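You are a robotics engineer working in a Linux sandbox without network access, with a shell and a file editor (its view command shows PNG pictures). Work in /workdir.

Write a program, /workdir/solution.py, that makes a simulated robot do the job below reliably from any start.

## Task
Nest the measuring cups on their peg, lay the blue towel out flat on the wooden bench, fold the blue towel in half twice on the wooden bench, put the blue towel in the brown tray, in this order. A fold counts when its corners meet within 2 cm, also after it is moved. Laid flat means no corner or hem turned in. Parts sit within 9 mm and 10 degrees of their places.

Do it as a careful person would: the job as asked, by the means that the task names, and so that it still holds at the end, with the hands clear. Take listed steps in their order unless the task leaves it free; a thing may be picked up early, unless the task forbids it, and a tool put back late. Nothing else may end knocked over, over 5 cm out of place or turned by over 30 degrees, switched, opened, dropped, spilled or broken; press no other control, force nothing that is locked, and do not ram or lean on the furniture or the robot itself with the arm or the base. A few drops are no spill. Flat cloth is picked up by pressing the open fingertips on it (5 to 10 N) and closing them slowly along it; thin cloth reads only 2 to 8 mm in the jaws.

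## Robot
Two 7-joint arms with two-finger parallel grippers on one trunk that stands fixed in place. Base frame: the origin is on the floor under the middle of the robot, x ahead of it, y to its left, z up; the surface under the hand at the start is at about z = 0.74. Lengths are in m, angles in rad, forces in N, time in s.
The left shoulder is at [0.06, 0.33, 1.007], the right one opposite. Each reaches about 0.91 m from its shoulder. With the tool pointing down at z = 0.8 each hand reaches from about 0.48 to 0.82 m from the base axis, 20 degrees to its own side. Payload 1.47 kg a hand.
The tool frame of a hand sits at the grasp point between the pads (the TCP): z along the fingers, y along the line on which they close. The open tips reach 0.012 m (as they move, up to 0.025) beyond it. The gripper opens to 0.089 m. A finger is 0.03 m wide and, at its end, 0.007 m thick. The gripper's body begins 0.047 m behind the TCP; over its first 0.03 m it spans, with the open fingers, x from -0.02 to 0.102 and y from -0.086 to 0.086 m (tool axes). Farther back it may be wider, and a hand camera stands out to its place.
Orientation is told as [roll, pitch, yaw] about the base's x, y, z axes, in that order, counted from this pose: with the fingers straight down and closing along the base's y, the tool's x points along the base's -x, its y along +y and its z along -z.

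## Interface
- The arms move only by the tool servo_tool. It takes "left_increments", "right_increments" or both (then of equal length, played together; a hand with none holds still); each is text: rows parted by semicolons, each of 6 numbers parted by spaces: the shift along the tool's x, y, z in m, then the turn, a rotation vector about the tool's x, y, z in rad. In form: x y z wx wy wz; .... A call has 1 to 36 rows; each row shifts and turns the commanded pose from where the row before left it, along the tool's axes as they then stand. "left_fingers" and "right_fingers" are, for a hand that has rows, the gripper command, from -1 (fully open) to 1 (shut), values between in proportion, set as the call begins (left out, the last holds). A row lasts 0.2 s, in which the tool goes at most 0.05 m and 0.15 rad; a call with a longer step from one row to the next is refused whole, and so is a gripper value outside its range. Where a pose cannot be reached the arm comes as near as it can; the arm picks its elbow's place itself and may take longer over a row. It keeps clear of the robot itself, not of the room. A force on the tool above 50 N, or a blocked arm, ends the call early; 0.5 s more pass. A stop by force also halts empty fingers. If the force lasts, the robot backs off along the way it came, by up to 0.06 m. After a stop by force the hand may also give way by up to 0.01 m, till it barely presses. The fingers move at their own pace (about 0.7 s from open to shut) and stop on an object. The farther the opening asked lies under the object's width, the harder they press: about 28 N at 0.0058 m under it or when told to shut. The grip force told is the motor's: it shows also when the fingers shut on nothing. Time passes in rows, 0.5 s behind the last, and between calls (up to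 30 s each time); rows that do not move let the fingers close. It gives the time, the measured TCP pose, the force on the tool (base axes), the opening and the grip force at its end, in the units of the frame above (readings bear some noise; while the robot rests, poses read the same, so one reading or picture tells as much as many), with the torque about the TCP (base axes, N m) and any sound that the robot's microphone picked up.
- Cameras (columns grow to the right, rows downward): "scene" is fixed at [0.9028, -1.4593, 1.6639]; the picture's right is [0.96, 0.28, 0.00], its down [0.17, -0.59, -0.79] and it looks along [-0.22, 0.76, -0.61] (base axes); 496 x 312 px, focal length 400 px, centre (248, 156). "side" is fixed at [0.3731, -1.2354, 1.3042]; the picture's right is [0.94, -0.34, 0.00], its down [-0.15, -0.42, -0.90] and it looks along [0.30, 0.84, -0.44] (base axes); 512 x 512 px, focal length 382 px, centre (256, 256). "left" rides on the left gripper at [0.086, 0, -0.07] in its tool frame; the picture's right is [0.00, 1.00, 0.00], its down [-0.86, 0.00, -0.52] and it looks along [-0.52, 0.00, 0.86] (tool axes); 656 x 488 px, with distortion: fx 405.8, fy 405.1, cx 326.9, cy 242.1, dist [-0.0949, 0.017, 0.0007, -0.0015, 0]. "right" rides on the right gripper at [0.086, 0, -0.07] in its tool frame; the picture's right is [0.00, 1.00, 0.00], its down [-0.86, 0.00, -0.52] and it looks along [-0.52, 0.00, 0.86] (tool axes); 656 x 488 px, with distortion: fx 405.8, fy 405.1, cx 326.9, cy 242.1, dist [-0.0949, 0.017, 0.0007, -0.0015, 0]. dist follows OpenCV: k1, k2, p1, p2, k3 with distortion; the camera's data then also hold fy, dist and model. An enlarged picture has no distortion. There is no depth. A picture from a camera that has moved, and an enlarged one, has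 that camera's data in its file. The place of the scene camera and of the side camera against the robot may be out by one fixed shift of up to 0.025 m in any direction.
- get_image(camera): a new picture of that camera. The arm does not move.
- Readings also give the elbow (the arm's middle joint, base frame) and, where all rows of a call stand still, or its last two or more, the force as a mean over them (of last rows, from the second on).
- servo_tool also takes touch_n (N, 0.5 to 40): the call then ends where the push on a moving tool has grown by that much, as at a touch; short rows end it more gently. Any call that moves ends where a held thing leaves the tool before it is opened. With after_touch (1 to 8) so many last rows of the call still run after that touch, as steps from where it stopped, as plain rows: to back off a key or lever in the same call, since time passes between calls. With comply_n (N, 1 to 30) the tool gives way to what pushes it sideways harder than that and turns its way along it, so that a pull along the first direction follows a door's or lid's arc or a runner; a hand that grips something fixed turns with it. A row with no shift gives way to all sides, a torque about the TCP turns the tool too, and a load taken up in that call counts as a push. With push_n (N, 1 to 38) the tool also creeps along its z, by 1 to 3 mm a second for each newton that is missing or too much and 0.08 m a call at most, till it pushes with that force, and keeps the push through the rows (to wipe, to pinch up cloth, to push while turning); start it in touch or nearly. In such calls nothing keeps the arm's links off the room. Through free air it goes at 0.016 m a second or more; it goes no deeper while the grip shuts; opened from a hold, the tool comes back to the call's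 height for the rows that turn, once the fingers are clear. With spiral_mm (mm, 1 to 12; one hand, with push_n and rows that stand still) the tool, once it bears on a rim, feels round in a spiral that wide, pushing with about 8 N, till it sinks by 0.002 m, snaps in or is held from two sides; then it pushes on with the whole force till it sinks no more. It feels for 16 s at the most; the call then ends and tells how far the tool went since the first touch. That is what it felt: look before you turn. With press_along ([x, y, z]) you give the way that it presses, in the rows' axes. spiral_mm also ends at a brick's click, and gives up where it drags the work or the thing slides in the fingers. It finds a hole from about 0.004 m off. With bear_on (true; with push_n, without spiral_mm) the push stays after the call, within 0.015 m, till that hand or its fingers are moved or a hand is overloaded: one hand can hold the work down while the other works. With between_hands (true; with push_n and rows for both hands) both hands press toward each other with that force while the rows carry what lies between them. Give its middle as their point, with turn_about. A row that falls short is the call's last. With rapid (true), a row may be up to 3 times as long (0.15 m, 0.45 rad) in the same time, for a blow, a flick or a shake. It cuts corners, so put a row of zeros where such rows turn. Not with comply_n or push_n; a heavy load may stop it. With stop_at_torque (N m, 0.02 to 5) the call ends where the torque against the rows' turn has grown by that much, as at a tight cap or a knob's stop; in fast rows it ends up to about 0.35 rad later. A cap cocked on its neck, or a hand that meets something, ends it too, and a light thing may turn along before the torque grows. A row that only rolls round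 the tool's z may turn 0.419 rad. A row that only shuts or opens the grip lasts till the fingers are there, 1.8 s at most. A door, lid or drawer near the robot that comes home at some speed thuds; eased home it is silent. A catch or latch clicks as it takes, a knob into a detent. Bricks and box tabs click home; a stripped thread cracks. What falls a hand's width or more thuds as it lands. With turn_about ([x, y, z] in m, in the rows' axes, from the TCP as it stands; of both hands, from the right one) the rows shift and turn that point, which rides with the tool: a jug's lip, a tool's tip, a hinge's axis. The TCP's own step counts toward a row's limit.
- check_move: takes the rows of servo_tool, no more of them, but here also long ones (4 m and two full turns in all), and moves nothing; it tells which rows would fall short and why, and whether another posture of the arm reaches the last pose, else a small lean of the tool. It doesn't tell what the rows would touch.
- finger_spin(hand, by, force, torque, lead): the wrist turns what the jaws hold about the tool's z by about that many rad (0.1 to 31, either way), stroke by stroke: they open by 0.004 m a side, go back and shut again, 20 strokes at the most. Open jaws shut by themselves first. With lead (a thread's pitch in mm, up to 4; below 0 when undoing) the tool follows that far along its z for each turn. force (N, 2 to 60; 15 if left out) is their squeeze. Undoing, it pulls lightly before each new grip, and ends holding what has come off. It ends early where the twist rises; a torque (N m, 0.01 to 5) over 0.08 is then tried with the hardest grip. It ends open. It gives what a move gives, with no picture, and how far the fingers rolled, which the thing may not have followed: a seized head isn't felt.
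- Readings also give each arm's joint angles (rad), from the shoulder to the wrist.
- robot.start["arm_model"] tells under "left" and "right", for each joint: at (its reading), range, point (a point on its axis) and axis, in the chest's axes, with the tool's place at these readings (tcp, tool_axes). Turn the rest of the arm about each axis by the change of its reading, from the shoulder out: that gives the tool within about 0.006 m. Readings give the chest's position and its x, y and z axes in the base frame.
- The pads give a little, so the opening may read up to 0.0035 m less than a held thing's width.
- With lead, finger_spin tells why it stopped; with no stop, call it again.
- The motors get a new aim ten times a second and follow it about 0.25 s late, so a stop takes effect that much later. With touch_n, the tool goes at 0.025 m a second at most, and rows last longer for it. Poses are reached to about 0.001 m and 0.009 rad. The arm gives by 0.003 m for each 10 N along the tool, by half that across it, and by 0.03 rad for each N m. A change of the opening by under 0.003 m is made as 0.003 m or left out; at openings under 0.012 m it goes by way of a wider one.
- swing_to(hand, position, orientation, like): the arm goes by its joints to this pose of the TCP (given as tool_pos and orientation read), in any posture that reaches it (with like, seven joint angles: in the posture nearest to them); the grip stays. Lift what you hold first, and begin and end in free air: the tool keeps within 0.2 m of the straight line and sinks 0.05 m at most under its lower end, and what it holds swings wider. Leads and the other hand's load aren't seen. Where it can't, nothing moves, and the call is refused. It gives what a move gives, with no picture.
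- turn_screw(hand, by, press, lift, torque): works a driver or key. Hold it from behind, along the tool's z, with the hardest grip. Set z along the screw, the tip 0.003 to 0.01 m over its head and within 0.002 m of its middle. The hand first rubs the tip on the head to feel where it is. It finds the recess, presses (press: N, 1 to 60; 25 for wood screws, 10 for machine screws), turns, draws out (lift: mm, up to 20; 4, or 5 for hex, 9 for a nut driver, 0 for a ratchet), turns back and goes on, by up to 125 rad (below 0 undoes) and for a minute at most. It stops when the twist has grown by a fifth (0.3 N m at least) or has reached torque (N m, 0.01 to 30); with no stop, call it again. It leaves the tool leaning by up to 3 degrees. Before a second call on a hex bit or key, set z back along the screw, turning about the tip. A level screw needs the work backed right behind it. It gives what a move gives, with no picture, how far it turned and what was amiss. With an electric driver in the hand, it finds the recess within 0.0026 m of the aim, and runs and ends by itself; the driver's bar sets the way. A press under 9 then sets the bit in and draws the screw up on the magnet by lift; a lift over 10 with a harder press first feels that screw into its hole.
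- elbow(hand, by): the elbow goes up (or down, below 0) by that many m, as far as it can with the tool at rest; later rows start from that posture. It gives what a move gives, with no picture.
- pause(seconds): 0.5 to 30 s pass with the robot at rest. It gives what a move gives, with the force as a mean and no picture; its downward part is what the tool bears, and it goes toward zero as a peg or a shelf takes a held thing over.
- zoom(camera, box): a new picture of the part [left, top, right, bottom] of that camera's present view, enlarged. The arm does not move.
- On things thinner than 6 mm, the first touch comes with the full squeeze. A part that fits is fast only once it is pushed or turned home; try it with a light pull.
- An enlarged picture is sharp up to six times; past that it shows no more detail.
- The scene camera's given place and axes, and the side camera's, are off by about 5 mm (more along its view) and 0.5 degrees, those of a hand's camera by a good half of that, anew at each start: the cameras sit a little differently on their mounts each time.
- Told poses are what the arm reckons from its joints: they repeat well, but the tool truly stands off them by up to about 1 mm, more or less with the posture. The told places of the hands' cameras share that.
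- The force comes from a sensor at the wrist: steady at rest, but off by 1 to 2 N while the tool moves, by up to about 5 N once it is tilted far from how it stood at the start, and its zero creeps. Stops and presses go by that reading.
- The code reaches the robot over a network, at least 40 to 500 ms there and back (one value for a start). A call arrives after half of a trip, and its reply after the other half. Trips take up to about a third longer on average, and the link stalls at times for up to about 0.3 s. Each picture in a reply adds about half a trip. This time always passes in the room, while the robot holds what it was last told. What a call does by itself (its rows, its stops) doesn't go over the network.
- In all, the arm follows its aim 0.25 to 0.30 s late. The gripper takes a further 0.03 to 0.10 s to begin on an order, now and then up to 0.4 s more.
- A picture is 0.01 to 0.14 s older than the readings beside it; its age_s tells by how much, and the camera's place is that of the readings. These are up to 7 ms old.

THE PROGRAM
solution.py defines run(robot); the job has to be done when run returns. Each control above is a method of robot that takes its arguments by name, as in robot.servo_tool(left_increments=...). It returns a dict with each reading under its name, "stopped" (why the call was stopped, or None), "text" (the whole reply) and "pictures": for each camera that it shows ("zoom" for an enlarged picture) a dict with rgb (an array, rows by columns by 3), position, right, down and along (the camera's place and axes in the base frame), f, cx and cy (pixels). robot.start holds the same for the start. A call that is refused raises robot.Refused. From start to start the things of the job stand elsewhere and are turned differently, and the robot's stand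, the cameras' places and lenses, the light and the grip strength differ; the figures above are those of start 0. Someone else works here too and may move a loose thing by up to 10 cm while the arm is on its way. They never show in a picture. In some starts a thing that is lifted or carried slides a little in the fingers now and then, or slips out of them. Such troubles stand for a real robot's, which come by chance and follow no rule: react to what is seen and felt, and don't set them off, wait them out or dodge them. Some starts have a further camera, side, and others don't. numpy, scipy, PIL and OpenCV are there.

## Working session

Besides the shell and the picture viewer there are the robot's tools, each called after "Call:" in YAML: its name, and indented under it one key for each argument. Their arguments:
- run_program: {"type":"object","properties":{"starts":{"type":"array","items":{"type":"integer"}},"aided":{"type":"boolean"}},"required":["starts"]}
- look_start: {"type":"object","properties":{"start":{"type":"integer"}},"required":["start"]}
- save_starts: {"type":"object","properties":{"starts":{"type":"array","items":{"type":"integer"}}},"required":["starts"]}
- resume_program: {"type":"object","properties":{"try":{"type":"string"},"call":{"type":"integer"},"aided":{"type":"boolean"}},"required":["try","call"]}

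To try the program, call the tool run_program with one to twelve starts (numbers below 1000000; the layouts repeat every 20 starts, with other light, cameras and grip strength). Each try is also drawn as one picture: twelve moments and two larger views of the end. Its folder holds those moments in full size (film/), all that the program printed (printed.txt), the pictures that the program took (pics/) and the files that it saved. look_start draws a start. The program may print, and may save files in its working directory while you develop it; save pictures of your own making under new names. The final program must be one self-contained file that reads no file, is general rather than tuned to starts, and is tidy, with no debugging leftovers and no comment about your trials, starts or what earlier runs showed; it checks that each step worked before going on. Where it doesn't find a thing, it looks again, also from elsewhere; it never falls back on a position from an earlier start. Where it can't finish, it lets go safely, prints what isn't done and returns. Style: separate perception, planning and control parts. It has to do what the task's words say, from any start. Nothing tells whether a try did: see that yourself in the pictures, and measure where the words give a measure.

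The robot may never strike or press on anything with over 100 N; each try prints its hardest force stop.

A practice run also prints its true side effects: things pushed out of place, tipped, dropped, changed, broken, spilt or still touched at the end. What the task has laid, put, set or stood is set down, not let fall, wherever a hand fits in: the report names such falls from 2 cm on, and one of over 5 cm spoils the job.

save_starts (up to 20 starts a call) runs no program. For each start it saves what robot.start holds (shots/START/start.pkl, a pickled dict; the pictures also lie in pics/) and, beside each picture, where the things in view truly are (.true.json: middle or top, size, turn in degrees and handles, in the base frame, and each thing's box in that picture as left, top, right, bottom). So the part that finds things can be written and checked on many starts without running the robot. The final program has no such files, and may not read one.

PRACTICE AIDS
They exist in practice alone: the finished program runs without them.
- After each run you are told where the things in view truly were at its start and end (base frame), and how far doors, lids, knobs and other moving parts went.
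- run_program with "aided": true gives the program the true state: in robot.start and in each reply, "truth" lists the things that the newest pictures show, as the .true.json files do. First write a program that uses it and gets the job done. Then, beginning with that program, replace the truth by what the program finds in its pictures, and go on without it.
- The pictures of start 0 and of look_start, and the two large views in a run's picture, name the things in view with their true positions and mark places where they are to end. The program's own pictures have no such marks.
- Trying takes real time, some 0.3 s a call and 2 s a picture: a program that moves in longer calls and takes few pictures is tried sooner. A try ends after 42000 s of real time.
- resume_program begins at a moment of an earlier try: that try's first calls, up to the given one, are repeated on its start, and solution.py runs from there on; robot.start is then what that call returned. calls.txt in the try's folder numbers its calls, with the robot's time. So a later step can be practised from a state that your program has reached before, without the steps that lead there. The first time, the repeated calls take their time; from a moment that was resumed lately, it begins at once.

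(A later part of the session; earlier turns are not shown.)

```bash
cd /workdir && cat src/44_plan_towel* src/40_plan*
```

```text
# ----------------------------------------------------------------------------
# Planning: the towel
# ----------------------------------------------------------------------------
PINCH = 0.046  # the jaws gather so much cloth
FLAP = 0.022  # and so much is left beyond them at an edge
INSET = 0.02  # the jaws' middle lies so far from the cloth's edge at their side
HANG = 0.52  # the height from which the towel hangs clear of the bench
STAND_FRONT = 0.16  # between the robot's stand and the bench is a gap, into which cloth can hang
LANE = 0.4  # the width that the towel and the hands need between the tray and the cups
SHUT_TIPS = np.array([0.0, 0.0, tip_reach(0.0)])


class Scene:
    """What stands around the towel, and the free lane between the tray and the cups."""

    def __init__(self, edge, tray, board, cups):
        self.edge, self.board, self.cups = edge, board, cups
        self.parts = [part for cup in cups for part in cup.parts()]
        self.beside = np.concatenate([board.border()] + [(part[::3, None] + circle(0.015, 0.0, count=4)).reshape(-1, 3)[:, :2]
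                                                         for part in self.parts])
        self.note_tray(tray)

    def note_tray(self, tray):
        """Keeps the tray's place, and lays out the lane and in it the bed on which the towel is to lie."""
        self.tray, self.obstacles = tray, np.r_[tray.border(), self.beside]
        right, left = tray.corners()[:, 1].max(), self.beside[:, 1].min()
        self.lane, self.lane_width = (left + right) / 2, left - right
        self.bed = self.place(Rectangle((self.edge + 0.04 + TOWEL_LENGTH / 2, self.lane + 0.04), 0.0,
                                        (TOWEL_LENGTH + 0.04, TOWEL_WIDTH)), np.linspace(-0.1, 0.1, 9))
        self.over_gap = self.in_lane(max(-0.05, STAND_FRONT + 0.018 - self.edge))

    def in_lane(self, distance):
        """The point of the bed's middle line that lies so far from the bench's edge."""
        return self.bed.at([(self.edge - self.bed.middle[0]) / self.bed.axes[0, 0] + distance, 0.0])

    def may_be_cloth(self, xy):
        return (xy[..., 0] > self.edge) & (self.board.gap(xy) > 0.004)

    def floor(self, xy):
        """The height over the bench of what bears the cloth at this point."""
        return TRAY_FLOOR * (self.tray.gap(xy) < 0) + BOARD_THICK * (self.board.gap(xy) < 0)

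    def room(self, points):
        """The least gap between these points and the tray's rim, the board and the cups."""
        rim = np.maximum(np.abs(self.tray.gap(points) + 0.003) - 0.006, points[:, 2] - BENCH_Z - TRAY_HEIGHT)
        board = np.maximum(self.board.gap(points), points[:, 2] - BENCH_Z - BOARD_THICK)
        return min(gaps.min() for gaps in [rim, board] + [cup_gap(cup, points) - 0.01 for cup in self.cups])

    def place(self, wish, angles):
        """The rectangle to the left or right of the wished one, at one of these headings, that has room around it."""
        def cost(place):
            room = place.gap(self.obstacles).min()
            return (8 * max(0.035 - room, 0) + 20 * max(0.012 - room, 0)
                    + 0.2 * (abs(place.middle[1] - wish.middle[1]) + abs(place.angle - wish.angle)))

        return min((Rectangle(wish.middle + [0.0, shift], angle, wish.size)
                    for shift, angle in product(np.arange(-0.15, 0.15, 0.005), angles)), key=cost)


def overhead(model, target, distance=0.58):
    """A viewpoint over a point of the bench from which the picture runs along the lane."""
    across = np.array([0.0, -model.side])
    for lean in np.arange(0.0, 0.9, 0.1):
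        axes = tool_axes(heading(-across), 0.37 * across + lean * direction(model.azimuth(target)))
        pose = viewpoint(axes, at_height(target, BENCH_Z), distance * (1 - 0.15 * lean))
        if model.strain(pose) < 0.95:
            break
    return pose


def sidelong(model, corner):
    """A viewpoint beside a corner of the flat towel, from which a tip that stands up leaves a gap."""
    inward, outward = np.array([0.0, -model.side]), direction(model.azimuth(corner))
    poses = [viewpoint(tool_axes(heading(inward), 0.2 * inward + lean * outward), at_height(corner, BENCH_Z), 0.32)
             for lean in (0.0, 0.1, -0.1, 0.2, -0.2)]
    return min(poses, key=lambda pose: max(model.strain(pose), 0.95))


def tips_pose(xy, height, camera, lean=(0.0, 0.0), opening=0.0):
    """The pose with the middle of the fingertips so high over a point of the bench and the camera to that side."""
    axes = tool_axes(heading(-np.asarray(camera)), lean)
    return Pose(at_height(xy, BENCH_Z + height) - tip_reach(opening) * axes[:, 2], axes)


def holding_pose(model, xy, height, camera, lean=np.zeros(2)):
    """The like pose of shut fingertips, which leans in or out from the wished lean as reach demands."""
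    outward = direction(model.azimuth(xy))
    near = np.linalg.norm(xy - 0.25 * lean - model.shoulder[:2]) < 0.32 and height < 0.26
    for more in np.linspace(0.0, -0.6, 13) if near else np.linspace(0.0, 1.0, 21):
        pose = tips_pose(xy, height, camera, lean + more * outward)
        if model.strain(pose, wrist=False) < 0.96:
            break
    return pose


class ClothHold:
    """A spot at which the cloth is gathered into a ridge that runs on along, toward the other hand.

    The cloth lies inward of the ridge. At a corner, depth is the length of the corner's other edge.
    """

    def __init__(self, spot, along, inward, depth=0.0):
        self.spot, self.along, self.inward, self.depth = spot, along, inward, depth

    def pads(self):
        """Points under both fingertips."""
        return self.spot + box((-0.008, 0.008), (-0.025, 0.025), (0,))[:, :2] @ [self.along, self.inward]


class Pinch:
    """A hand's grip on a hold, with its camera along the ridge (side 1) or against it (-1)."""

    def __init__(self, hand, hold, side, opening=PINCH, lean=np.zeros(2), height=0.0):
        self.hand, self.hold, self.side, self.opening, self.lean = hand, hold, side, opening, np.linalg.norm(lean)
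        self.pose = tips_pose(hold.spot, height + 0.015 * self.lean, side * hold.along, lean, opening)

    def carried(self, model, xy, height, along, lean=np.zeros(2)):
        """The hand's pose when it holds the cloth there, with the ridge at this heading."""
        return holding_pose(model, np.asarray(xy), height, self.side * direction(along), lean)

    def face(self):
        """1 if the cloth must trail away from the robot to lie with the same face up as it was pinched, else -1."""
        return SIDE[self.hand] * np.sign(self.hold.inward @ normal(self.hold.along))


def corner_hold(place, along, inward, depth):
    return ClothHold(place + (FLAP + PINCH / 2) * inward + INSET * along, along, inward, depth)


def edge_holds(run, sense, farthest):
    """Holds on a traced outline, each with its drawback: the longer and straighter the way to it, the better."""
    for distance in np.arange(farthest, 0.17, -0.03):
        end = np.argmax(np.linalg.norm(run[:-8] - run[0], axis=1) > distance)
        if end:
            bend = np.abs((run[:end + 8] - run[0]) @ normal(unit(run[end] - run[0]))).max()
            along = unit(run[end - 12] - run[end + 7])
            inward = -sense * normal(along)
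            yield 12 * max(bend - 0.008, 0.0) - distance, ClothHold(run[end] + (FLAP + PINCH / 2) * inward, along, inward)


def hold_pairs(towel):
    """The pairs of holds by which the towel may be spread, each with its drawback, the most promising first.

    Two corners of a hem lay it flat. A corner and a spot on one of its edges bring the other edge to light.
    """
    pairs = []
    for pair in (towel.quad.hems() if towel.is_spread else []) + list(hem_pairs(towel.corners)):
        gaps = [corner.gap for corner in pair]
        deeper = np.clip(1.5 * (max(gaps) - 0.016), 0.0, 0.022)
        pairs.append((8 * sum(gaps) - 1.0,
                      [corner_hold(corner.at(deeper, 0.0), corner.along, corner.inward, TOWEL_LENGTH) for corner in pair]))
    for corner in towel.corners:
        for run, sense in towel.traces(corner.place):
            on_hem = (run[20] - run[0]) @ (corner.along - corner.inward) > 0
            first = (corner_hold(corner.place, corner.along, corner.inward, TOWEL_LENGTH) if on_hem else
                     corner_hold(corner.place, corner.inward, corner.along, TOWEL_WIDTH))
            pairs += [(drawback + 0.35 * on_hem + 8 * corner.gap, [first, second])
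                      for drawback, second in edge_holds(run, sense, 0.3 if on_hem else 0.27)]
    for rank, (point, _) in enumerate(towel.tips[:5]):
        for run, sense in towel.traces(point):
            along = unit(run[25] - run[0])
            first = ClothHold(point + 0.025 * along + 0.035 * sense * normal(along), along, sense * normal(along))
            pairs += [(drawback + 0.8 + 0.05 * rank, [first, second]) for drawback, second in edge_holds(run, sense, 0.3)]
    off_cloth = [sum(1 - towel.covers(hold.pads()).mean() for hold in pair) for _, pair in pairs]
    return sorted(((drawback + 1.5 * off, pair) for (drawback, pair), off in zip(pairs, off_cloth)), key=lambda entry: entry[0])


def pinches(model, hand, scene, hold):
    """The ways in which a hand can take a hold, the easiest first."""
    outward, options = hold.along * np.sign(hold.along @ direction(model.azimuth(hold.spot))), []
    for side in (1, -1):
        for lean in (0.0, 0.07, 0.15, -0.15, 0.3, -0.3):
            pinch = Pinch(hand, hold, side, PINCH, lean * outward, scene.floor(hold.spot))
            strain = model.strain(pinch.pose)
            if strain < 0.99:
                tips = pinch.pose.apply([[0, 0.03, 0], [0, -0.03, 0]])
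                points = pinch.pose.moved(0.004 * UP).apply(hand_points(PINCH))
                if scene.room(points) > 0.002 and tips[:, 0].min() > scene.edge - 0.005:
                    options.append((max(strain, 0.6) + 2 * abs(lean), pinch))
                break
    return [pinch for _, pinch in sorted(options, key=lambda option: option[0])]


def station(models, pair, xy, height, span, across, lean=np.zeros(2)):
    """Poses for two hands that hold an edge straight across a point, the left hand at that heading from it."""
    return {pinch.hand: pinch.carried(models[pinch.hand], xy + SIDE[pinch.hand] * span / 2 * direction(across), height,
                                      heading(-SIDE[pinch.hand] * direction(across)), lean) for pinch in pair}


def trails_away(pair):
    """1 if the cloth is to trail from the hands away from the robot, -1 if toward it."""
    return 1 if is_hem(pair) or sum(pinch.face() * (1 + pinch.hold.depth) for pinch in pair) > 0 else -1


def is_hem(pair):
    return all(pinch.hold.depth for pinch in pair)


def plan_bed(scene, pair, span):
    """Where the cloth is laid; if one corner is held, so that both hands reach the edge which comes to light."""
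    if is_hem(pair):
        return Rectangle(scene.bed.middle, scene.bed.angle, (TOWEL_LENGTH, TOWEL_WIDTH))
    angle = float(np.clip(3 * scene.lane - 0.05, -0.45, -0.15)) * (pair[1].hold.depth > 0)
    depth = min(max([TOWEL_WIDTH] + [pinch.hold.depth for pinch in pair]), 0.38)
    return scene.place(Rectangle((0.335 + 0.45 * depth, scene.lane), angle, (depth, span + 0.1)), [angle])


def plan_hoist(models, scene, pair):
    """Poses by which two pinches are lifted and brought across the lane with no twist in the edge; None if too tight."""
    left, right = (pinch.hold.spot for pinch in pair)
    middle, span, across = (left + right) / 2, np.linalg.norm(left - right), heading(left - right)
    goal = np.array([0.55 if trails_away(pair) > 0 else 0.38, scene.bed.middle[1]])
    swing = wrap(heading(scene.bed.axes[1]) - across)
    stations, wrists = [{pinch.hand: pinch.pose for pinch in pair}], []
    for share, rise in ((0.0, 0.22), (0.3, 0.45), (0.65, 0.75), (1.0, 1.0)):
        line = direction(across + share * swing) * (span - share * max(span - 0.26, 0.0))
        stations.append({})
        for pinch in pair:
            side, along = SIDE[pinch.hand], heading(pinch.hold.along)
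            along += share * (swing + wrap(heading(side * (right - left)) - along))
            stations[-1][pinch.hand] = pinch.carried(models[pinch.hand], middle + share * (goal - middle) + side * line / 2,
                                                     rise * HANG, along)
    for poses in stations:
        if clearance(models, poses) < 0.012 or max(models[hand].strain(poses[hand]) for hand in HANDS) > 1.0:
            return None
        wrists.append([models[hand].posture(poses[hand])[6] for hand in HANDS])
    return stations[1:] if np.abs(np.diff(wrists, axis=0)).max() < np.pi else None


def plan_pair(models, scene, holds):
    """Pinches for the left and the right hand on two holds and the poses by which they lift them; or None."""
    for left, right in sorted((holds, holds[::-1]), key=lambda pair: pair[1].spot[1] - pair[0].spot[1]):
        if left.spot[1] > right.spot[1] - 0.08:
            for pair in product(pinches(models["left"], "left", scene, left), pinches(models["right"], "right", scene, right)):
                lift = plan_hoist(models, scene, pair)
                if lift:
                    return pair, lift
    return None


def plan_spread(models, scene, towel, missed, wish):
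    """The best plan for a pair of holds, or None. Pinches that lean or lie where others have missed are less sure.

    The wish is for the "near" hem, for the "far" one, which turns the towel over, or for an "edge", which turns it round.
    """
    best, least = None, np.inf
    for drawback, holds in hold_pairs(towel)[:30]:
        drawback += 1.5 * (wish == "edge" and all(hold.depth for hold in holds))
        drawback += 0.5 * sum(np.linalg.norm(hold.spot - spot) < 0.025 for hold in holds for spot in missed)
        plan = drawback < least and plan_pair(models, scene, holds)
        if plan:
            far = sum(pinch.face() for pinch in plan[0]) < 0
            cost = drawback + sum(pinch.lean for pinch in plan[0]) + 0.5 * (is_hem(plan[0]) and far != (wish == "far"))
            if cost < least:
                best, least = plan, cost
    if best: best[0][0].cost = least  # DBG
    return best


def plan_laying(models, pair, span, bed, start, end, lean=np.zeros(2)):
    """Poses by which hanging cloth is laid down in a bed; it first touches at a flat slant."""
    drop, across = bed.size[0] - FLAP - PINCH / 2, heading(bed.axes[1])
    for start in np.linspace(start, bed.middle, 12):
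        stations = [station(models, pair, start + along * (end - start), height, span, across, along ** 3 * lean)
                    for along, height in ((0.0, HANG - 0.03), (0.06, drop), (0.3, 0.8 * drop), (0.7, 0.35 * drop), (1.0, 0.03))]
        if all(models[hand].strain(poses[hand], wrist=False) < 1.0 for poses in stations[:3] for hand in HANDS):
            break
    return stations


def plan_smoothing(models, scene, quad, far):
    """For each hand, the pose in which it presses its corner of the far or the near hem, and how it draws it from there.

    The far hem is drawn till the whole towel is on the bench; the near one is only set square.
    """
    way = unit(quad.middles[3] - quad.middles[1])
    hem, outward = (quad.middles[3], way) if far else (quad.middles[1], -way)
    pull = scene.edge + 0.04 + TOWEL_LENGTH - hem[0] if far else 0.005
    moves = {}
    for hand, k in zip(HANDS, (0, 3) if far else (1, 2)):
        aside = SIDE[hand] * normal(way)
        spot = quad.corners[k] - (0.01 + max(quad.gaps[k] - 0.018, 0.0)) * (outward + 1.2 * aside)
        shift = hem + pull * outward + min(TOWEL_WIDTH, quad.sides[1 + 2 * far] + 0.04) / 2 * aside - quad.corners[k]
        end = holding_pose(models[hand], spot + shift, 0.0, -aside)
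        moves[hand] = (end.moved(at_height(-shift, 0.0)), at_height(outward + 0.6 * aside, 0.0), at_height(shift, 0.0))
    return moves


def plan_trail(scene):
    """Points and heights along which one hand draws the hanging towel out in the lane."""
    return [(np.array([x, scene.lane]), height) for x, height in ((0.3, 0.56), (0.33, 0.5), (0.48, 0.36), (0.72, 0.05))]


def plan_doubling(models, scene, pair, span, drop, end):
    """Poses by which doubled cloth is let down into the gap and drawn over the bench's edge, which wipes its ends flat."""
    way, square = scene.bed.axes[0], np.pi / 2
    return [station(models, pair, point, height, span, across, -lean * way) for point, height, across, lean in (
        (scene.over_gap, drop + 0.04, square, 0.45), (scene.over_gap, 0.05, square, 0.45),
        (scene.in_lane(0.05), 0.04, square, 0.4), (scene.in_lane(end - 0.03), 0.03, square + scene.bed.angle, 0.35),
        (scene.in_lane(end), 0.014, square + scene.bed.angle, 0.35))]


def plan_drag(spot, way, tray):
    """Points, heights and headings by which the folded towel is turned and drawn, fold first, over the rim into the tray."""
    into, pivot = -tray.axes[1], spot - 0.12 * way
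    path = [(pivot + 0.12 * direction(angle), 0.035, angle)
            for angle in heading(way) + np.linspace(0.0, wrap(heading(into) - heading(way)), 7)[1:]]
    start, end = path[-1][0], tray.middle + (TOWEL_WIDTH / 4 - 0.02) * into
    lead, t = np.linalg.norm(end - start) / 3 * into, np.linspace(0, 1, 11)[1:, None]
    points = np.hstack([(1 - t) ** 3, 3 * t * (1 - t) ** 2, 3 * t * t * (1 - t), t ** 3]) @ [start, start + 0.3 * lead, end - 1.6 * lead, end]
    path += [(point, 0.0, heading(into)) for point in points]
    past_rim = [tray.size[1] / 2 - tray.local(point)[1] for point, _, _ in path]
    heights = np.interp(past_rim, (-0.14, -0.06, 0.03, 0.12, past_rim[-1]), (0.035, 0.085, 0.085, 0.045, 0.024))
    return [(point, height, angle) for (point, _, angle), height in zip(path, heights)]


def plan_shove(model, tray, by):
    """Poses of the open fingertips before the tray's right wall and after they have pushed it so far to the left."""
    way = np.sign(by) * tray.axes[1]
    touch = tray.at([0.0, 0.003 - tray.size[1] / 2]) - 0.018 * way
    ways = [[tips_pose(xy, 0.017, side * way, opening=FULL_OPENING) for xy in (touch - 0.02 * way, touch + [0.0, by])]
            for side in (1, -1)]
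    return min(ways, key=lambda poses: max(model.strain(pose) for pose in poses))


# ----------------------------------------------------------------------------
# Planning: reach
# ----------------------------------------------------------------------------
class Kinematics:
    """Forward and inverse kinematics of one arm, from the model that the robot tells."""

    def __init__(self, start, hand):
        model = start["arm_model"][hand]
        chest = np.array(start["chest position"])
        self.side = SIDE[hand]
        self.zero = np.array(model["at"])
        self.limits = np.array(model["range"])
        self.points = np.array(model["point"]) + chest
        self.axes = np.array([unit(a) for a in model["axis"]])
        self.tool = Pose(np.array(model["tcp"]) + chest, np.array(model["tool_axes"]).T)
        self.shoulder = self.points[0]

    def forward(self, joints):
        """The tool's pose, and each joint's place and axis."""
        rot, shift, points, axes = np.eye(3), np.zeros(3), [], []
        for point, axis, angle in zip(self.points, self.axes, joints - self.zero):
            points.append(rot @ point + shift)
            axes.append(rot @ axis)
            step = turn(axis * angle)
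            shift = shift + rot @ (point - step @ point)
            rot = rot @ step
        return Pose(shift, rot) * self.tool, np.array(points), np.array(axes)

    def balls(self, joints):
        """The middles of a chain of balls that stands for the arm, from the shoulder to the flange."""
        tool, points, _ = self.forward(joints)
        chain = [points[0], points[2], points[3], points[4], points[6] - 0.09 * tool.axes[:, 2], points[6]]
        return np.concatenate([np.linspace(a, b, int(np.linalg.norm(b - a) / 0.05) + 2)[1:]
                               for a, b in zip(chain[:-1], chain[1:])])

    def solve(self, pose, seed):
        joints = np.array(seed, float)
        for _ in range(30):
            tool, points, joint_axes = self.forward(joints)
            error = pose.offset_from(tool) * [1, 1, 1, 0.3, 0.3, 0.3]
            if np.linalg.norm(error) < 5e-4:
                return joints
            jacobian = np.r_[np.cross(joint_axes, tool.place - points).T, 0.3 * joint_axes.T]
            step = jacobian.T @ np.linalg.solve(jacobian @ jacobian.T + 1e-4 * np.eye(6), error)
            joints = joints + step * min(1.0, 0.4 / np.abs(step).max())
            joints[:6] = np.clip(joints[:6], self.limits[:6, 0] + 0.05, self.limits[:6, 1] - 0.05)
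        return None

    def azimuth(self, place):
        return heading(place[:2] - self.shoulder[:2])

    def posture(self, pose):
        """Joint angles with the elbow up and the last joint unwound, or None out of reach."""
        seed = np.array([-self.side * self.azimuth(pose.apply([0, 0, -0.25])), 0.2, 0.0, 1.8, 0.0, 1.2, 0.0])
        seed[6] = -self.side * heading(self.forward(seed)[0].axes.T @ pose.axes[:, 0])
        joints = self.solve(pose, seed)
        if joints is not None:
            joints[6] = wrap(joints[6])
        return joints

    def strain(self, pose, wrist=True):
        """How awkward a pose is for the elbow and the wrist: under 1 is well in reach, infinite is out of it."""
        joints = self.posture(pose)
        if joints is None:
            return np.inf
        return max(wrist * abs(joints[6]) / 2.75, (1.5 - joints[3]) / 0.85, (joints[3] - 1.5) / 1.54)

    def is_twisted(self, joints):
        """Whether the arm has wound itself far from its natural posture."""
        return abs(joints[2]) > 1.2 and abs(joints[1]) > 0.25 or abs(joints[0]) > 2.2

    def route(self, joints, start, goal):
        """Poses along the straight way to a goal, turning the way that keeps the wrist off its stop."""
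        def along(share):
            return Pose(start.place + share * (goal.place - start.place),
                        turn(share * swing) @ start.axes @ turn([0, 0, share * roll]))

        cross = np.cross(start.axes[:, 2], goal.axes[:, 2])
        swing = unit(cross) * np.arctan2(np.linalg.norm(cross), start.axes[:, 2] @ goal.axes[:, 2])
        roll = heading((turn(swing) @ start.axes).T @ goal.axes[:, 0])
        wrist = joints[6]
        for natural in filter(lambda found: found is not None, (self.posture(along(share)) for share in np.linspace(0, 1, 5))):
            wrist += wrap(natural[6] - wrist)
        roll -= self.side * (wrap(wrist) - wrist)
        return [along(share) for share in np.linspace(0, 1, 7)[1:]]


def viewpoint(axes, target, distance):
    """The pose with these axes from which the hand's camera sees a target clear above the fingers."""
    return Pose(target - distance * axes @ CAMERA.axes @ unit([0, -0.17, 1]) - axes @ CAMERA.place, axes)


def plan_view(model, target, distance, around=0.0, lean=0.0):
    """A viewpoint with the camera turned so far around from the far side, leaning outward as reach demands."""
    azimuth = model.azimuth(target)
    for tried in np.arange(lean, 1.25, 0.1):
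        pose = viewpoint(tool_axes(azimuth + np.pi + around, tried * direction(azimuth)), target, distance)
        if model.strain(pose) < 0.95:
            return pose
    return viewpoint(tool_axes(azimuth + np.pi, 0.4 * direction(azimuth)), target, distance)


def rest_pose(hand):
    return Pose([0.36, 0.40 * SIDE[hand], 1.08], tool_axes(np.pi))


def clearance(models, poses):
    """The gap between the two arms with their hands at these poses."""
    def balls(hand):
        joints = models[hand].posture(poses[hand])
        arm = models[hand].balls(joints) if joints is not None else np.zeros((0, 3))
        return np.r_[np.c_[arm, np.full(len(arm), 0.05)], np.c_[poses[hand].apply(HAND_BALLS[:, :3]), HAND_BALLS[:, 3]]]

    left, right = balls("left")[:, None], balls("right")[None]
    return (np.linalg.norm((left - right)[..., :3], axis=-1) - left[..., 3] - right[..., 3]).min()


def plan_turns(models, joints, now, goals):
    """Steps that take the hands to their goals together, in turn or by way of their rest; None if they would meet."""
    def least_gap(steps):
        poses, gaps = dict(now), [0.04]
        for step in steps:
            for stage in zip(*(models[hand].route(joints[hand], poses[hand], goal) for hand, goal in step.items())):
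                poses.update(zip(step, stage))
                gaps.append(clearance(models, poses))
        return min(gaps)

    in_turn = [{hand: goal} for hand, goal in goals.items()]
    best = (-np.inf, None)
    for steps in ([goals], in_turn, in_turn[::-1], [{hand: rest_pose(hand) for hand in goals}, goals]):
        gap = least_gap(steps)
        if gap > best[0] + 0.005:
            best = gap, steps
        if gap > 0.03:
            break
    return best[1] if best[0] > min(0.005, clearance(models, now) - 0.003) else None
```

```bash
cd /workdir && cat src/37_towel* src/50_control* src/90_run*
```

```text
# ----------------------------------------------------------------------------
# Perception: the towel
# ----------------------------------------------------------------------------
TOWEL_LENGTH, TOWEL_WIDTH, CLOTH_Z = 0.45, 0.336, BENCH_Z + 0.002
BLUE, PALE, BARE = range(3)
CLOTH_SHADES = {BLUE: ("blue",), PALE: ("white", "grey")}
ANY_CLOTH = CLOTH_SHADES[BLUE] + CLOTH_SHADES[PALE]
# The stripes run along the short edges; these are the bands on both sides of each of the two hems.
HEM_BANDS = {"blue": [(-0.015, 0.0, BARE), (0.0, 0.019, BLUE), (0.019, 0.041, PALE), (0.041, 0.063, PALE)],
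             "white": [(-0.015, 0.0, BARE), (0.0, 0.021, PALE), (0.021, 0.0435, BLUE), (0.0435, 0.064, PALE)]}
SURE = 0.72  # the score from which a corner counts as recognised


class Corner:
    """A corner of the towel, with the ways along its long edge and along its hem, and how well it shows.

    Its place is where the two edges would meet; gap tells how much of the tip is curled or turned in.
    """

    def __init__(self, place, inward, along, hem=None, score=0.0, gap=0.0):
        self.place, self.inward, self.along, self.hem, self.score, self.gap = place, inward, along, hem, score, gap

    def at(self, inward, along):
        return self.place + inward * self.inward + along * self.along


@lru_cache(maxsize=None)
def corner_patches(hem):
    """The patches of one colour along both edges of a corner, short of its tip, as (points, colour)."""
    def patch(inward, along):
        return np.dstack(np.meshgrid(np.linspace(*inward, 4), np.linspace(*along, 4))).reshape(-1, 2)

    patches = [(patch((near + 0.003, far - 0.003), along), colour) for near, far, colour in HEM_BANDS[hem]
               for along in ((0.04, 0.06), (0.07, 0.095))]
    patches += [(patch((0.047, 0.06), (0.002, 0.016)), PALE), (patch((0.035, 0.06), (-0.012, -0.002)), BARE),
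                (patch((-0.012, 0.025), (-0.015, -0.006)), BARE)]
    return np.array([points for points, _ in patches]), np.array([colour for _, colour in patches])


class TowelMap:
    """The towel seen from above: the colours of the bench's cells and the towel's outline among them."""

    def __init__(self, views, scene):
        self.grid, self.views = Grid(0.002, (0.16, -0.76), (1.04, 0.5)), views
        blue, pale, count = self.grid.likeness(views, CLOTH_Z, *CLOTH_SHADES.values())
        self.seen, possible = count > 0, scene.may_be_cloth(self.grid.xy)
        blue, pale = blue * possible, pale * possible
        self.colours = np.dstack([blue, pale, np.clip(self.seen - blue - pale, 0, 1)]).astype(np.float32)
        cloth = cv2.morphologyEx((blue + pale > 0.5).astype(np.uint8), cv2.MORPH_OPEN, np.ones((3, 3), np.uint8))
        _, labels = cv2.connectedComponents(cloth)
        stripes = np.bincount(labels.ravel(), ((blue > 0.6) & (cloth > 0)).ravel())
        self.found = stripes.max() * self.grid.step ** 2 > 0.0008
        self.mask = np.zeros_like(cloth)
        if self.found:
            contour = max(cv2.findContours((labels == stripes.argmax()).astype(np.uint8), cv2.RETR_EXTERNAL,
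                                           cv2.CHAIN_APPROX_NONE)[0], key=len)
            cv2.fillPoly(self.mask, [contour], 1)
            self.outline = self.grid.points(contour[:, 0])
            self.points = self.grid.xy[self.mask > 0]
            self.middle, self.area = self.points.mean(0), len(self.points) * self.grid.step ** 2
            self.is_spread = self.area > 0.85 * TOWEL_LENGTH * TOWEL_WIDTH

    def colours_at(self, points):
        cells = self.grid.cells(points)
        return sample(self.colours, cells.reshape(len(cells), -1, 2)).reshape(cells.shape[:-1] + (3,))

    def gap_to(self, point):
        return float(np.linalg.norm(self.outline - point, axis=1).min())

    def covers(self, points):
        """For each point, from 0 to 1, whether it lies on the towel."""
        return sample(self.mask.astype(np.float32), self.grid.cells(points)[None])[0]

    def chord(self, start, end):
        """The length of the cloth on the line through two points."""
        way = unit(end - start)
        return 0.001 * float(self.covers(start + np.arange(-0.04, (end - start) @ way + 0.04, 0.001)[:, None] * way).sum())

    @cached_property
    def tips(self):
        """The points at which the outline juts out, the sharpest first, each with the way into the cloth."""
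        radius, tips = 0.025, []
        near = [self.points[np.linalg.norm(self.points - point, axis=1) < radius] for point in self.outline[::2]]
        shares = np.array([len(points) for points in near]) * self.grid.step ** 2 / (np.pi * radius ** 2)
        for k in np.argsort(shares):
            point = self.outline[2 * k]
            if shares[k] < 0.46 and all(np.linalg.norm(point - other) > radius for other, _ in tips):
                tips.append((point, unit(near[k].mean(0) - point)))
        return tips

    def match_corner(self, guess, hem, reach, twist):
        """The corner with this hem that shows best within reach and twist of a guess."""
        patches, colours = corner_patches(hem)
        shifts = np.dstack(np.meshgrid(*[np.linspace(-reach, reach, 7)] * 2)).reshape(-1, 2)
        frames = np.array([[guess.inward, guess.along] @ turn(-angle * UP)[:2, :2]
                           for angle in np.linspace(-twist, twist, 11)])
        points = guess.place + shifts[:, None, None, None] + (patches @ frames[:, None])
        shown = self.colours_at(points.reshape((-1,) + points.shape[2:])).mean(2)[:, np.arange(len(colours)), colours]
        best = (shown.mean(1) + 0.3 * shown.min(1)).argmax()
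        place = guess.place + shifts[best // len(frames)]
        return Corner(place, *frames[best % len(frames)], hem, float(shown[best].min()), self.gap_to(place))

    @cached_property
    def corners(self):
        """The corners that are recognised at the tips of the outline, the best first."""
        found, corners = [], []
        for point, way in self.tips:
            edges = unit(way + normal(way)), unit(way - normal(way))
            for order, hem in product((1, -1), HEM_BANDS):
                corner = Corner(point - 0.006 * way, *edges[::order])
                for reach, twist in ((0.024, 0.55), (0.008, 0.12), (0.003, 0.04)):
                    corner = self.match_corner(corner, hem, reach, twist)
                found.append(corner)
        for corner in sorted(found, key=lambda corner: 8 * corner.gap - corner.score):
            sure = corner.score > (SURE if corner.gap < 0.018 else 0.93) and corner.gap < 0.026
            if sure and all(np.linalg.norm(corner.place - other.place) > 0.035 for other in corners):
                corners.append(corner)
        return corners

    def traces(self, point):
        """The outline from near a point on, in both senses, each with 1 if the cloth lies to its left, else -1."""
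        run = np.roll(self.outline, -np.linalg.norm(self.outline - point, axis=1).argmin(), 0)
        sense = np.sign(cv2.contourArea(run.astype(np.float32), oriented=True))
        return (run, sense), (run[::-1], -sense)

    @cached_property
    def quad(self):
        return Quad(self)

    def hidden(self):
        """The points of the outline beyond which the views show nothing."""
        beside = cv2.dilate((~self.seen).astype(np.uint8), np.ones((9, 9), np.uint8))
        return self.grid.xy[(beside > 0) & (self.mask > 0)]

    def near_hem(self):
        """The shades of the flat towel's near hem."""
        corners = self.quad.corners
        colours = self.colours_at(np.linspace(*(0.98 * corners[[1, 2]] + 0.02 * corners[[0, 3]]), 30)).mean(0)
        return CLOTH_SHADES[BLUE if colours[BLUE] > colours[PALE] else PALE]

    def tray_around(self):
        """The share of the outline beyond which the tray shows."""
        brown, _ = self.grid.likeness(self.views, CLOTH_Z, ("brown",))
        inner, outer = (cv2.dilate(self.mask, np.ones((size, size), np.uint8)) for size in (5, 9))
        return float((brown[outer > inner] > 0.5).mean())


class Quad:
    """The four straight edges that fit the towel's outline.

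    The corners are the far left, near left, near right and far right one; the sides left, near, right and far.
    """

    def __init__(self, towel):
        middle, size, angle = cv2.minAreaRect(towel.outline.astype(np.float32))
        turns = int(np.round(angle / 90))
        frame = Rectangle(middle, np.radians(angle - 90 * turns), np.roll(size, turns))
        local, lines = frame.local(towel.outline), []
        for axis, sign in ((0, 1), (1, 1), (0, -1), (1, -1)):
            edge = (np.abs(local[:, 1 - axis]) < 0.42 * frame.size[1 - axis]) & (sign * local[:, axis] > 0)
            points = towel.outline[edge] if edge.sum() > 5 else towel.outline
            line = cv2.fitLine(points.astype(np.float32), cv2.DIST_L1, 0, 1e-4, 1e-3).ravel()
            out = normal(line[:2]) * np.sign(sign * normal(line[:2]) @ frame.axes[axis])
            lines.append(np.r_[out, out @ line[2:] + towel.grid.step / 2])
        pairs = np.stack([lines, np.roll(lines, -1, 0)], 1)
        self.corners = np.array([np.linalg.lstsq(pair[:, :2], pair[:, 2], rcond=None)[0] for pair in pairs])
        self.sides = np.linalg.norm(self.corners - np.roll(self.corners, -1, 0), axis=1)
        self.middles = (self.corners + np.roll(self.corners, -1, 0)) / 2
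        self.gaps = np.array([towel.gap_to(corner) for corner in self.corners])
        self.lengths = [towel.chord(*ends) for ends in np.linspace(self.corners[[0, 1]], self.corners[[3, 2]], 12)[1:-1]]
        self.widths = [towel.chord(*ends) for ends in np.linspace(self.corners[[0, 3]], self.corners[[1, 2]], 12)[1:-1]]

    def matches(self, length, width, under, over, gap):
        """Whether it is a full rectangle of this length (outward from the robot) and width, with no corner missing."""
        errors = np.r_[np.subtract(self.lengths, length), np.subtract(self.widths, width)]
        return -under < errors.min() and errors.max() < over and self.gaps.max() < gap

    def is_flat(self, slack=0.0):
        return self.matches(TOWEL_LENGTH, TOWEL_WIDTH, 0.011 + 2 * slack, 0.02, 0.012 + slack)

    def is_half(self, slack=0.0):
        return self.matches(TOWEL_LENGTH / 2, TOWEL_WIDTH, 0.01 + slack, 0.015 + slack, 0.013 + slack)

    def is_quarter(self, slack=0.0, turned=False):
        sides = (TOWEL_WIDTH / 2, TOWEL_LENGTH / 2)[::-1 if turned else 1]
        return self.matches(*sides, 0.01 + slack, 0.016 + slack, 0.0125 + slack)

    def shortfall(self, k, views, shades):
        """By how much, up to 0.03 m, cloth of these shades stays short of a corner in the views."""
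        corner = self.corners[k]
        grid, edges = Grid(0.001, corner - 0.04, corner + 0.04), self.corners[[k - 1, (k + 1) % 4]] - corner
        inside = np.all((grid.xy - corner) @ edges.T > -0.004 * np.linalg.norm(edges, axis=1), axis=-1)
        own = (grid.likeness(views, CLOTH_Z, shades)[0] > 0.5) & inside
        patches = cv2.morphologyEx(own.astype(np.uint8), cv2.MORPH_OPEN, np.ones((7, 7), np.uint8))
        return float(np.linalg.norm(grid.xy[patches > 0] - corner, axis=1).min(initial=0.03))

    def has_far_hem(self):
        return abs(self.sides[3] - TOWEL_WIDTH) < 0.06 and min(self.sides[[0, 2]]) > 0.27 and max(self.gaps[[0, 3]]) < 0.06

    def hems(self):
        """The pairs of corners at the ends of those sides that are as long as a hem, the neatest first."""
        pairs = []
        for k in np.flatnonzero(np.abs(self.sides - TOWEL_WIDTH) < 0.03):
            ends = [(k, k - 1, (k + 1) % 4), ((k + 1) % 4, (k + 2) % 4, k)]
            pairs.append([Corner(self.corners[at], *(unit(self.corners[other] - self.corners[at]) for other in others),
                                 "any", 1.0, self.gaps[at]) for at, *others in ends])
        return sorted((pair for pair in pairs if max(corner.gap for corner in pair) < 0.045),
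                      key=lambda pair: sum(corner.gap for corner in pair))


def hem_pairs(corners):
    """The pairs of corners that may be the two ends of one hem."""
    for first, second in combinations(corners, 2):
        apart = second.place - first.place
        facing = min(first.along @ unit(apart), -second.along @ unit(apart)) > 0.8 and np.linalg.norm(apart) > 0.24
        clear = min(first.score, second.score) > 0.92 and max(first.gap, second.gap) < 0.008
        if first.hem == second.hem and np.linalg.norm(apart) < TOWEL_WIDTH + 0.015 and (facing or clear):
            yield first, second


def cloth_share(view, place):
    """The share of a rectangle of the bench in which a view shows the towel."""
    grid = Grid(0.005, place.middle - 0.2, place.middle + 0.2)
    cloth, count = grid.likeness([view], CLOTH_Z, ANY_CLOTH)
    shown = (place.gap(grid.xy) < 0) & (count > 0)
    return (cloth[shown] > 0.5).sum() / max(shown.sum(), 1)


# ----------------------------------------------------------------------------
# Control: arms and cameras
# ----------------------------------------------------------------------------
class Arms:
    """Moves the hands along paths given in the base frame.

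    Rows count from the commanded pose, which is not told; aim is its estimate from the rows sent and the poses read.
    """

    ROW_SHIFT, ROW_TURN, ROWS = 0.048, 0.145, 36

    def __init__(self, robot):
        self.robot = robot
        self.state = robot.start
        self.model = {hand: Kinematics(robot.start, hand) for hand in HANDS}
        self.aim = {hand: self.pose(hand) for hand in HANDS}

    def pose(self, hand):
        axes = Rotation.from_euler("xyz", self.state[hand + "_orientation"]).as_matrix() @ FINGERS_DOWN
        return Pose(self.state[hand + "_tool_pos"], axes)

    def place(self, hand):
        return np.array(self.state[hand + "_tool_pos"])

    def joints(self, hand):
        return np.array(self.state[hand + "_joint angles"])

    def force(self, hand):
        return np.array(self.state[hand + "_contact_force"])

    def opening(self, hand):
        return self.state[hand + "_opening"]

    def parts(self, hand):
        """The hand and its arm as convex bodies."""
        return ([self.pose(hand).apply(part) for part in hand_parts(self.opening(hand))]
                + [ball + ARM_RADIUS * BALL for ball in self.model[hand].balls(self.joints(hand))])

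    def is_at(self, hand, pose):
        return self.pose(hand).distance_to(pose) < 0.006 and self.pose(hand).angle_to(pose) < 0.035

    def _servo(self, rows, openings, options):
        arguments = dict(options)
        for hand, hand_rows in rows.items():
            arguments[hand + "_increments"] = "; ".join(" ".join(f"{v:.6f}" for v in row) for row in hand_rows)
            if hand in openings:
                arguments[hand + "_fingers"] = float(np.clip(1 - 2 * openings[hand] / FULL_OPENING, -1, 1))
        self.state = self.robot.servo_tool(**arguments)
        for hand, hand_rows in rows.items():
            for row in hand_rows:
                self.aim[hand] = self.aim[hand] * Pose(row[:3], turn(row[3:]))
            diverted = self.state["stopped"] or "push_n" in options or hand + " hand out of reach" in self.state["text"]
            on_course = not diverted and self.is_at(hand, self.aim[hand])
            self.aim[hand] = self.aim[hand].toward(self.pose(hand), 0.6 if on_course else 1.0)
        return not self.state["stopped"]

    def follow(self, paths, speed=0.24, openings=None, **options):
        """Runs the hands together through their lists of poses; False if the robot stopped early."""
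        poses = {hand: self.aim[hand] for hand in paths}
        rows = {hand: [] for hand in paths}
        row_shift, row_turn = min(0.2 * speed, self.ROW_SHIFT), min(0.03 + speed, self.ROW_TURN)
        for goals in zip(*paths.values()):
            legs = {hand: (goal.place - poses[hand].place, turn_vector(poses[hand].axes.T @ goal.axes))
                    for hand, goal in zip(paths, goals)}
            count = max(max(np.linalg.norm(shift) / row_shift, np.linalg.norm(twist) / row_turn)
                        for shift, twist in legs.values())
            count = max(1, int(np.ceil(count - 1e-6)))
            for (hand, (shift, twist)), goal in zip(legs.items(), goals):
                for k in range(count):
                    axes = poses[hand].axes @ turn(twist * k / count)
                    rows[hand].append(np.r_[axes.T @ shift, twist] / count)
                poses[hand] = goal
        total = len(next(iter(rows.values())))
        return all(self._servo({hand: r[first:first + self.ROWS] for hand, r in rows.items()}, openings or {}, options)
                   for first in range(0, total, self.ROWS))

    def move(self, hand, pose, opening=None, **options):
        """A straight move of one hand."""
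        return self.follow({hand: [pose]}, openings=None if opening is None else {hand: opening}, **options)

    def shift(self, shifts, **options):
        """Shifts each hand by its vector, keeping its axes."""
        return self.follow({hand: [self.aim[hand].moved(by)] for hand, by in shifts.items()}, **options)

    def lift(self, hands, height=0.9):
        """Takes these hands straight up till they are clear of all that stands on the bench."""
        lifts = {hand: (height - self.place(hand)[2]) * UP for hand in hands if self.place(hand)[2] < height - 0.01}
        if lifts:
            self.shift(lifts)

    def grip(self, openings, rows=1, **options):
        """Sets the fingers while the hands stand still."""
        return self._servo({hand: [np.zeros(6)] * rows for hand in openings}, openings, options)

    def pause(self, seconds):
        self.state = self.robot.pause(seconds=seconds)

    def travel(self, goals, openings=None, speed=0.24):
        """Takes the hands through free air to their poses; True if all arrive."""
        paths = {hand: self.model[hand].route(self.joints(hand), self.aim[hand], goal) for hand, goal in goals.items()}
        self.follow(paths, speed=speed, openings=openings)
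        return all(self.is_at(hand, goal) for hand, goal in goals.items())

    def untwist(self, hand):
        """Lifts an empty hand well clear and lets the arm swing back into its natural posture."""
        model = self.model[hand]
        azimuth = SIDE[hand] * max(SIDE[hand] * model.azimuth(self.place(hand)), 0.0)
        pose = Pose(at_height(model.shoulder[:2] + 0.45 * direction(azimuth), 1.05), tool_axes(azimuth + np.pi))
        self.lift([hand], 0.97)
        try:
            self.state = self.robot.swing_to(hand=hand, position=pose.place.tolist(), like=model.posture(pose).tolist(),
                                             orientation=[0.0, 0.0, float(wrap(azimuth + np.pi))])
        except self.robot.Refused:
            return
        self.aim[hand] = self.pose(hand)

    def reach(self, goals, openings=None):
        """Takes empty hands through free air to their poses, untwisting an arm where that is needed."""
        for again in (False, True):
            for hand, goal in goals.items():
                if not self.is_at(hand, goal) and (again or self.model[hand].is_twisted(self.joints(hand))):
                    self.untwist(hand)
            steps = plan_turns(self.model, {hand: self.joints(hand) for hand in HANDS}, self.aim, goals)
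            if steps is None:
                log('  NO WAY', {h: g.place for h, g in goals.items()})  # DBG
                break
            if all(self.travel(step, openings) for step in steps):
                return True
        return False


class Eyes:
    """Takes pictures with the hands' cameras and keeps what is known about each camera."""

    def __init__(self, arms):
        self.arms, self.mounts, self.wood = arms, {}, {}
        self.tool_in_camera = {hand: told_pose(arms.state["pictures"][hand]).inverse() * arms.pose(hand) for hand in HANDS}

    def shoot(self, hand):
        """A raw picture, with the hand's pose and the parts of the robot that may show in it."""
        picture = self.arms.robot.get_image(camera=hand)["pictures"][hand]
        tool = told_pose(picture) * self.tool_in_camera[hand]
        hiding = [tool.apply(part) for part in finger_parts(self.arms.opening(hand))] + self.arms.parts(OTHER[hand])
        ahead = [part for part in hiding if ((part - picture["position"]) @ picture["along"]).min() > 0.01]
        return picture, tool, ahead

    def calibrate(self, hand, shots):
        """Finds a camera's mount and colour cast from shots with open fingers; gives their views."""
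        self.mounts[hand] = Mount([shot[0] for shot in shots], [shot[1] for shot in shots])
        self.wood[hand] = np.median([View(picture, hiding=hiding).wood for picture, _, hiding in shots], 0)
        return [self.view(hand, shot) for shot in shots]

    def view(self, hand, shot):
        view = View(shot[0], self.mounts[hand].pose, self.wood[hand], shot[2])
        view.tool = shot[1]
        return view

    def look(self, hand):
        return self.view(hand, self.shoot(hand))

    def overview(self, bare):
        """A view from the fixed camera; bare is a rectangle of the bench on which nothing lies."""
        picture = self.arms.robot.get_image(camera="scene")["pictures"]["scene"]
        view = View(picture, hiding=self.arms.parts("left") + self.arms.parts("right"))
        view.take_as_wood(np.array([at_height(point, BENCH_Z) for point in bare.border()]))
        return view

    def seek(self, hand, find, places):
        """Looks from over one place after the other till find makes out its thing in the views; None if it never does."""
        views = []
        for place in places:
            self.arms.reach({hand: overhead(self.arms.model[hand], np.asarray(place))}, {hand: FULL_OPENING})
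            views.append(self.look(hand))
            thing = find(views)
            if thing:
                return thing
        return None


# ----------------------------------------------------------------------------
# The job
# ----------------------------------------------------------------------------
def survey(arms, eyes):
    """Each hand looks over its half of the bench from three sides, which also calibrates its camera."""
    shots = {hand: [eyes.shoot(hand)] for hand in HANDS}
    for around, lean in ((-1.6, 0.0), (0.0, 0.37), (1.6, 0.0)):
        arms.travel({hand: plan_view(arms.model[hand], np.array([0.53, 0.32 * SIDE[hand], BENCH_Z + 0.03]), 0.5,
                                     around * SIDE[hand], lean) for hand in HANDS})
        for hand in HANDS:
            shots[hand].append(eyes.shoot(hand))
    return {hand: eyes.calibrate(hand, shots[hand])[1:] for hand in HANDS}


class Job:
    """The whole job, each step only after the one before has worked."""

    STEPS = ("nest the measuring cups", "lay the towel flat", "fold the towel in half", "fold it in half again",
             "put the towel in the tray")
    BOARD_SEARCH = [(0.45, 0.3), (0.65, 0.3), (0.45, 0.5)]

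    def __init__(self, robot):
        self.arms = Arms(robot)
        self.eyes = Eyes(self.arms)
        self.cups, self.towel = None, None

    def run(self):
        views = survey(self.arms, self.eyes)
        self.cups = CupJob(self.arms, self.eyes, views["left"])
        edge, tray = find_bench_edge(views["left"] + views["right"]), find_tray(views["right"])
        self.arms.reach({"right": rest_pose("right")})
        if SKIP_CUPS(self): self.cups.run = lambda: True  # DBG
        if not self.cups.run():
            return
        log('CUPS True')  # DBG
        board = self.cups.board or self.eyes.seek("left", find_board, self.BOARD_SEARCH)
        tray = self.eyes.seek("right", find_tray, ([tray.middle] if tray else []) + TowelJob.TRAY_SEARCH)
        if board and tray:
            log('TRAY', tray.middle, round(tray.angle, 3), tray_truth(self.arms.robot))  # DBG
            scene = Scene(edge, tray, board, [cup for cup in self.cups.cups.values() if cup])
            log('SCENE edge %.3f lane %.3f' % (edge, scene.lane), scene.bed.middle, scene.bed.angle)  # DBG
            self.towel = TowelJob(ClothHands(self.arms, self.eyes, scene))
            self.towel.run()

    def withdraw(self):
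        """Sets down what is still held and takes the hands clear."""
        if self.cups and self.cups.hold:
            self.cups.set_down(self.cups.held)
        if self.towel:
            self.towel.hands.set_down()
        self.arms.lift(HANDS)
        self.arms.reach({hand: rest_pose(hand) for hand in HANDS})

    def undone(self):
        nested = self.cups is not None and len(self.cups.nested) == len(INNER_CUPS)
        return self.STEPS[nested + (self.towel.done if self.towel else 0):]


def run(robot):
    robot = Spy(robot)  # DBG
    job = Job(robot)
    for part in (job.run, job.withdraw):
        try:
            part()
        except robot.Refused as refusal:
            print("The robot refused a move:", refusal)
    print("Not done: " + ", ".join(job.undone()) + "." if job.undone() else "The job is done.")
    log('END', job.undone(), 't=%.0f' % robot.t)  # DBG
```

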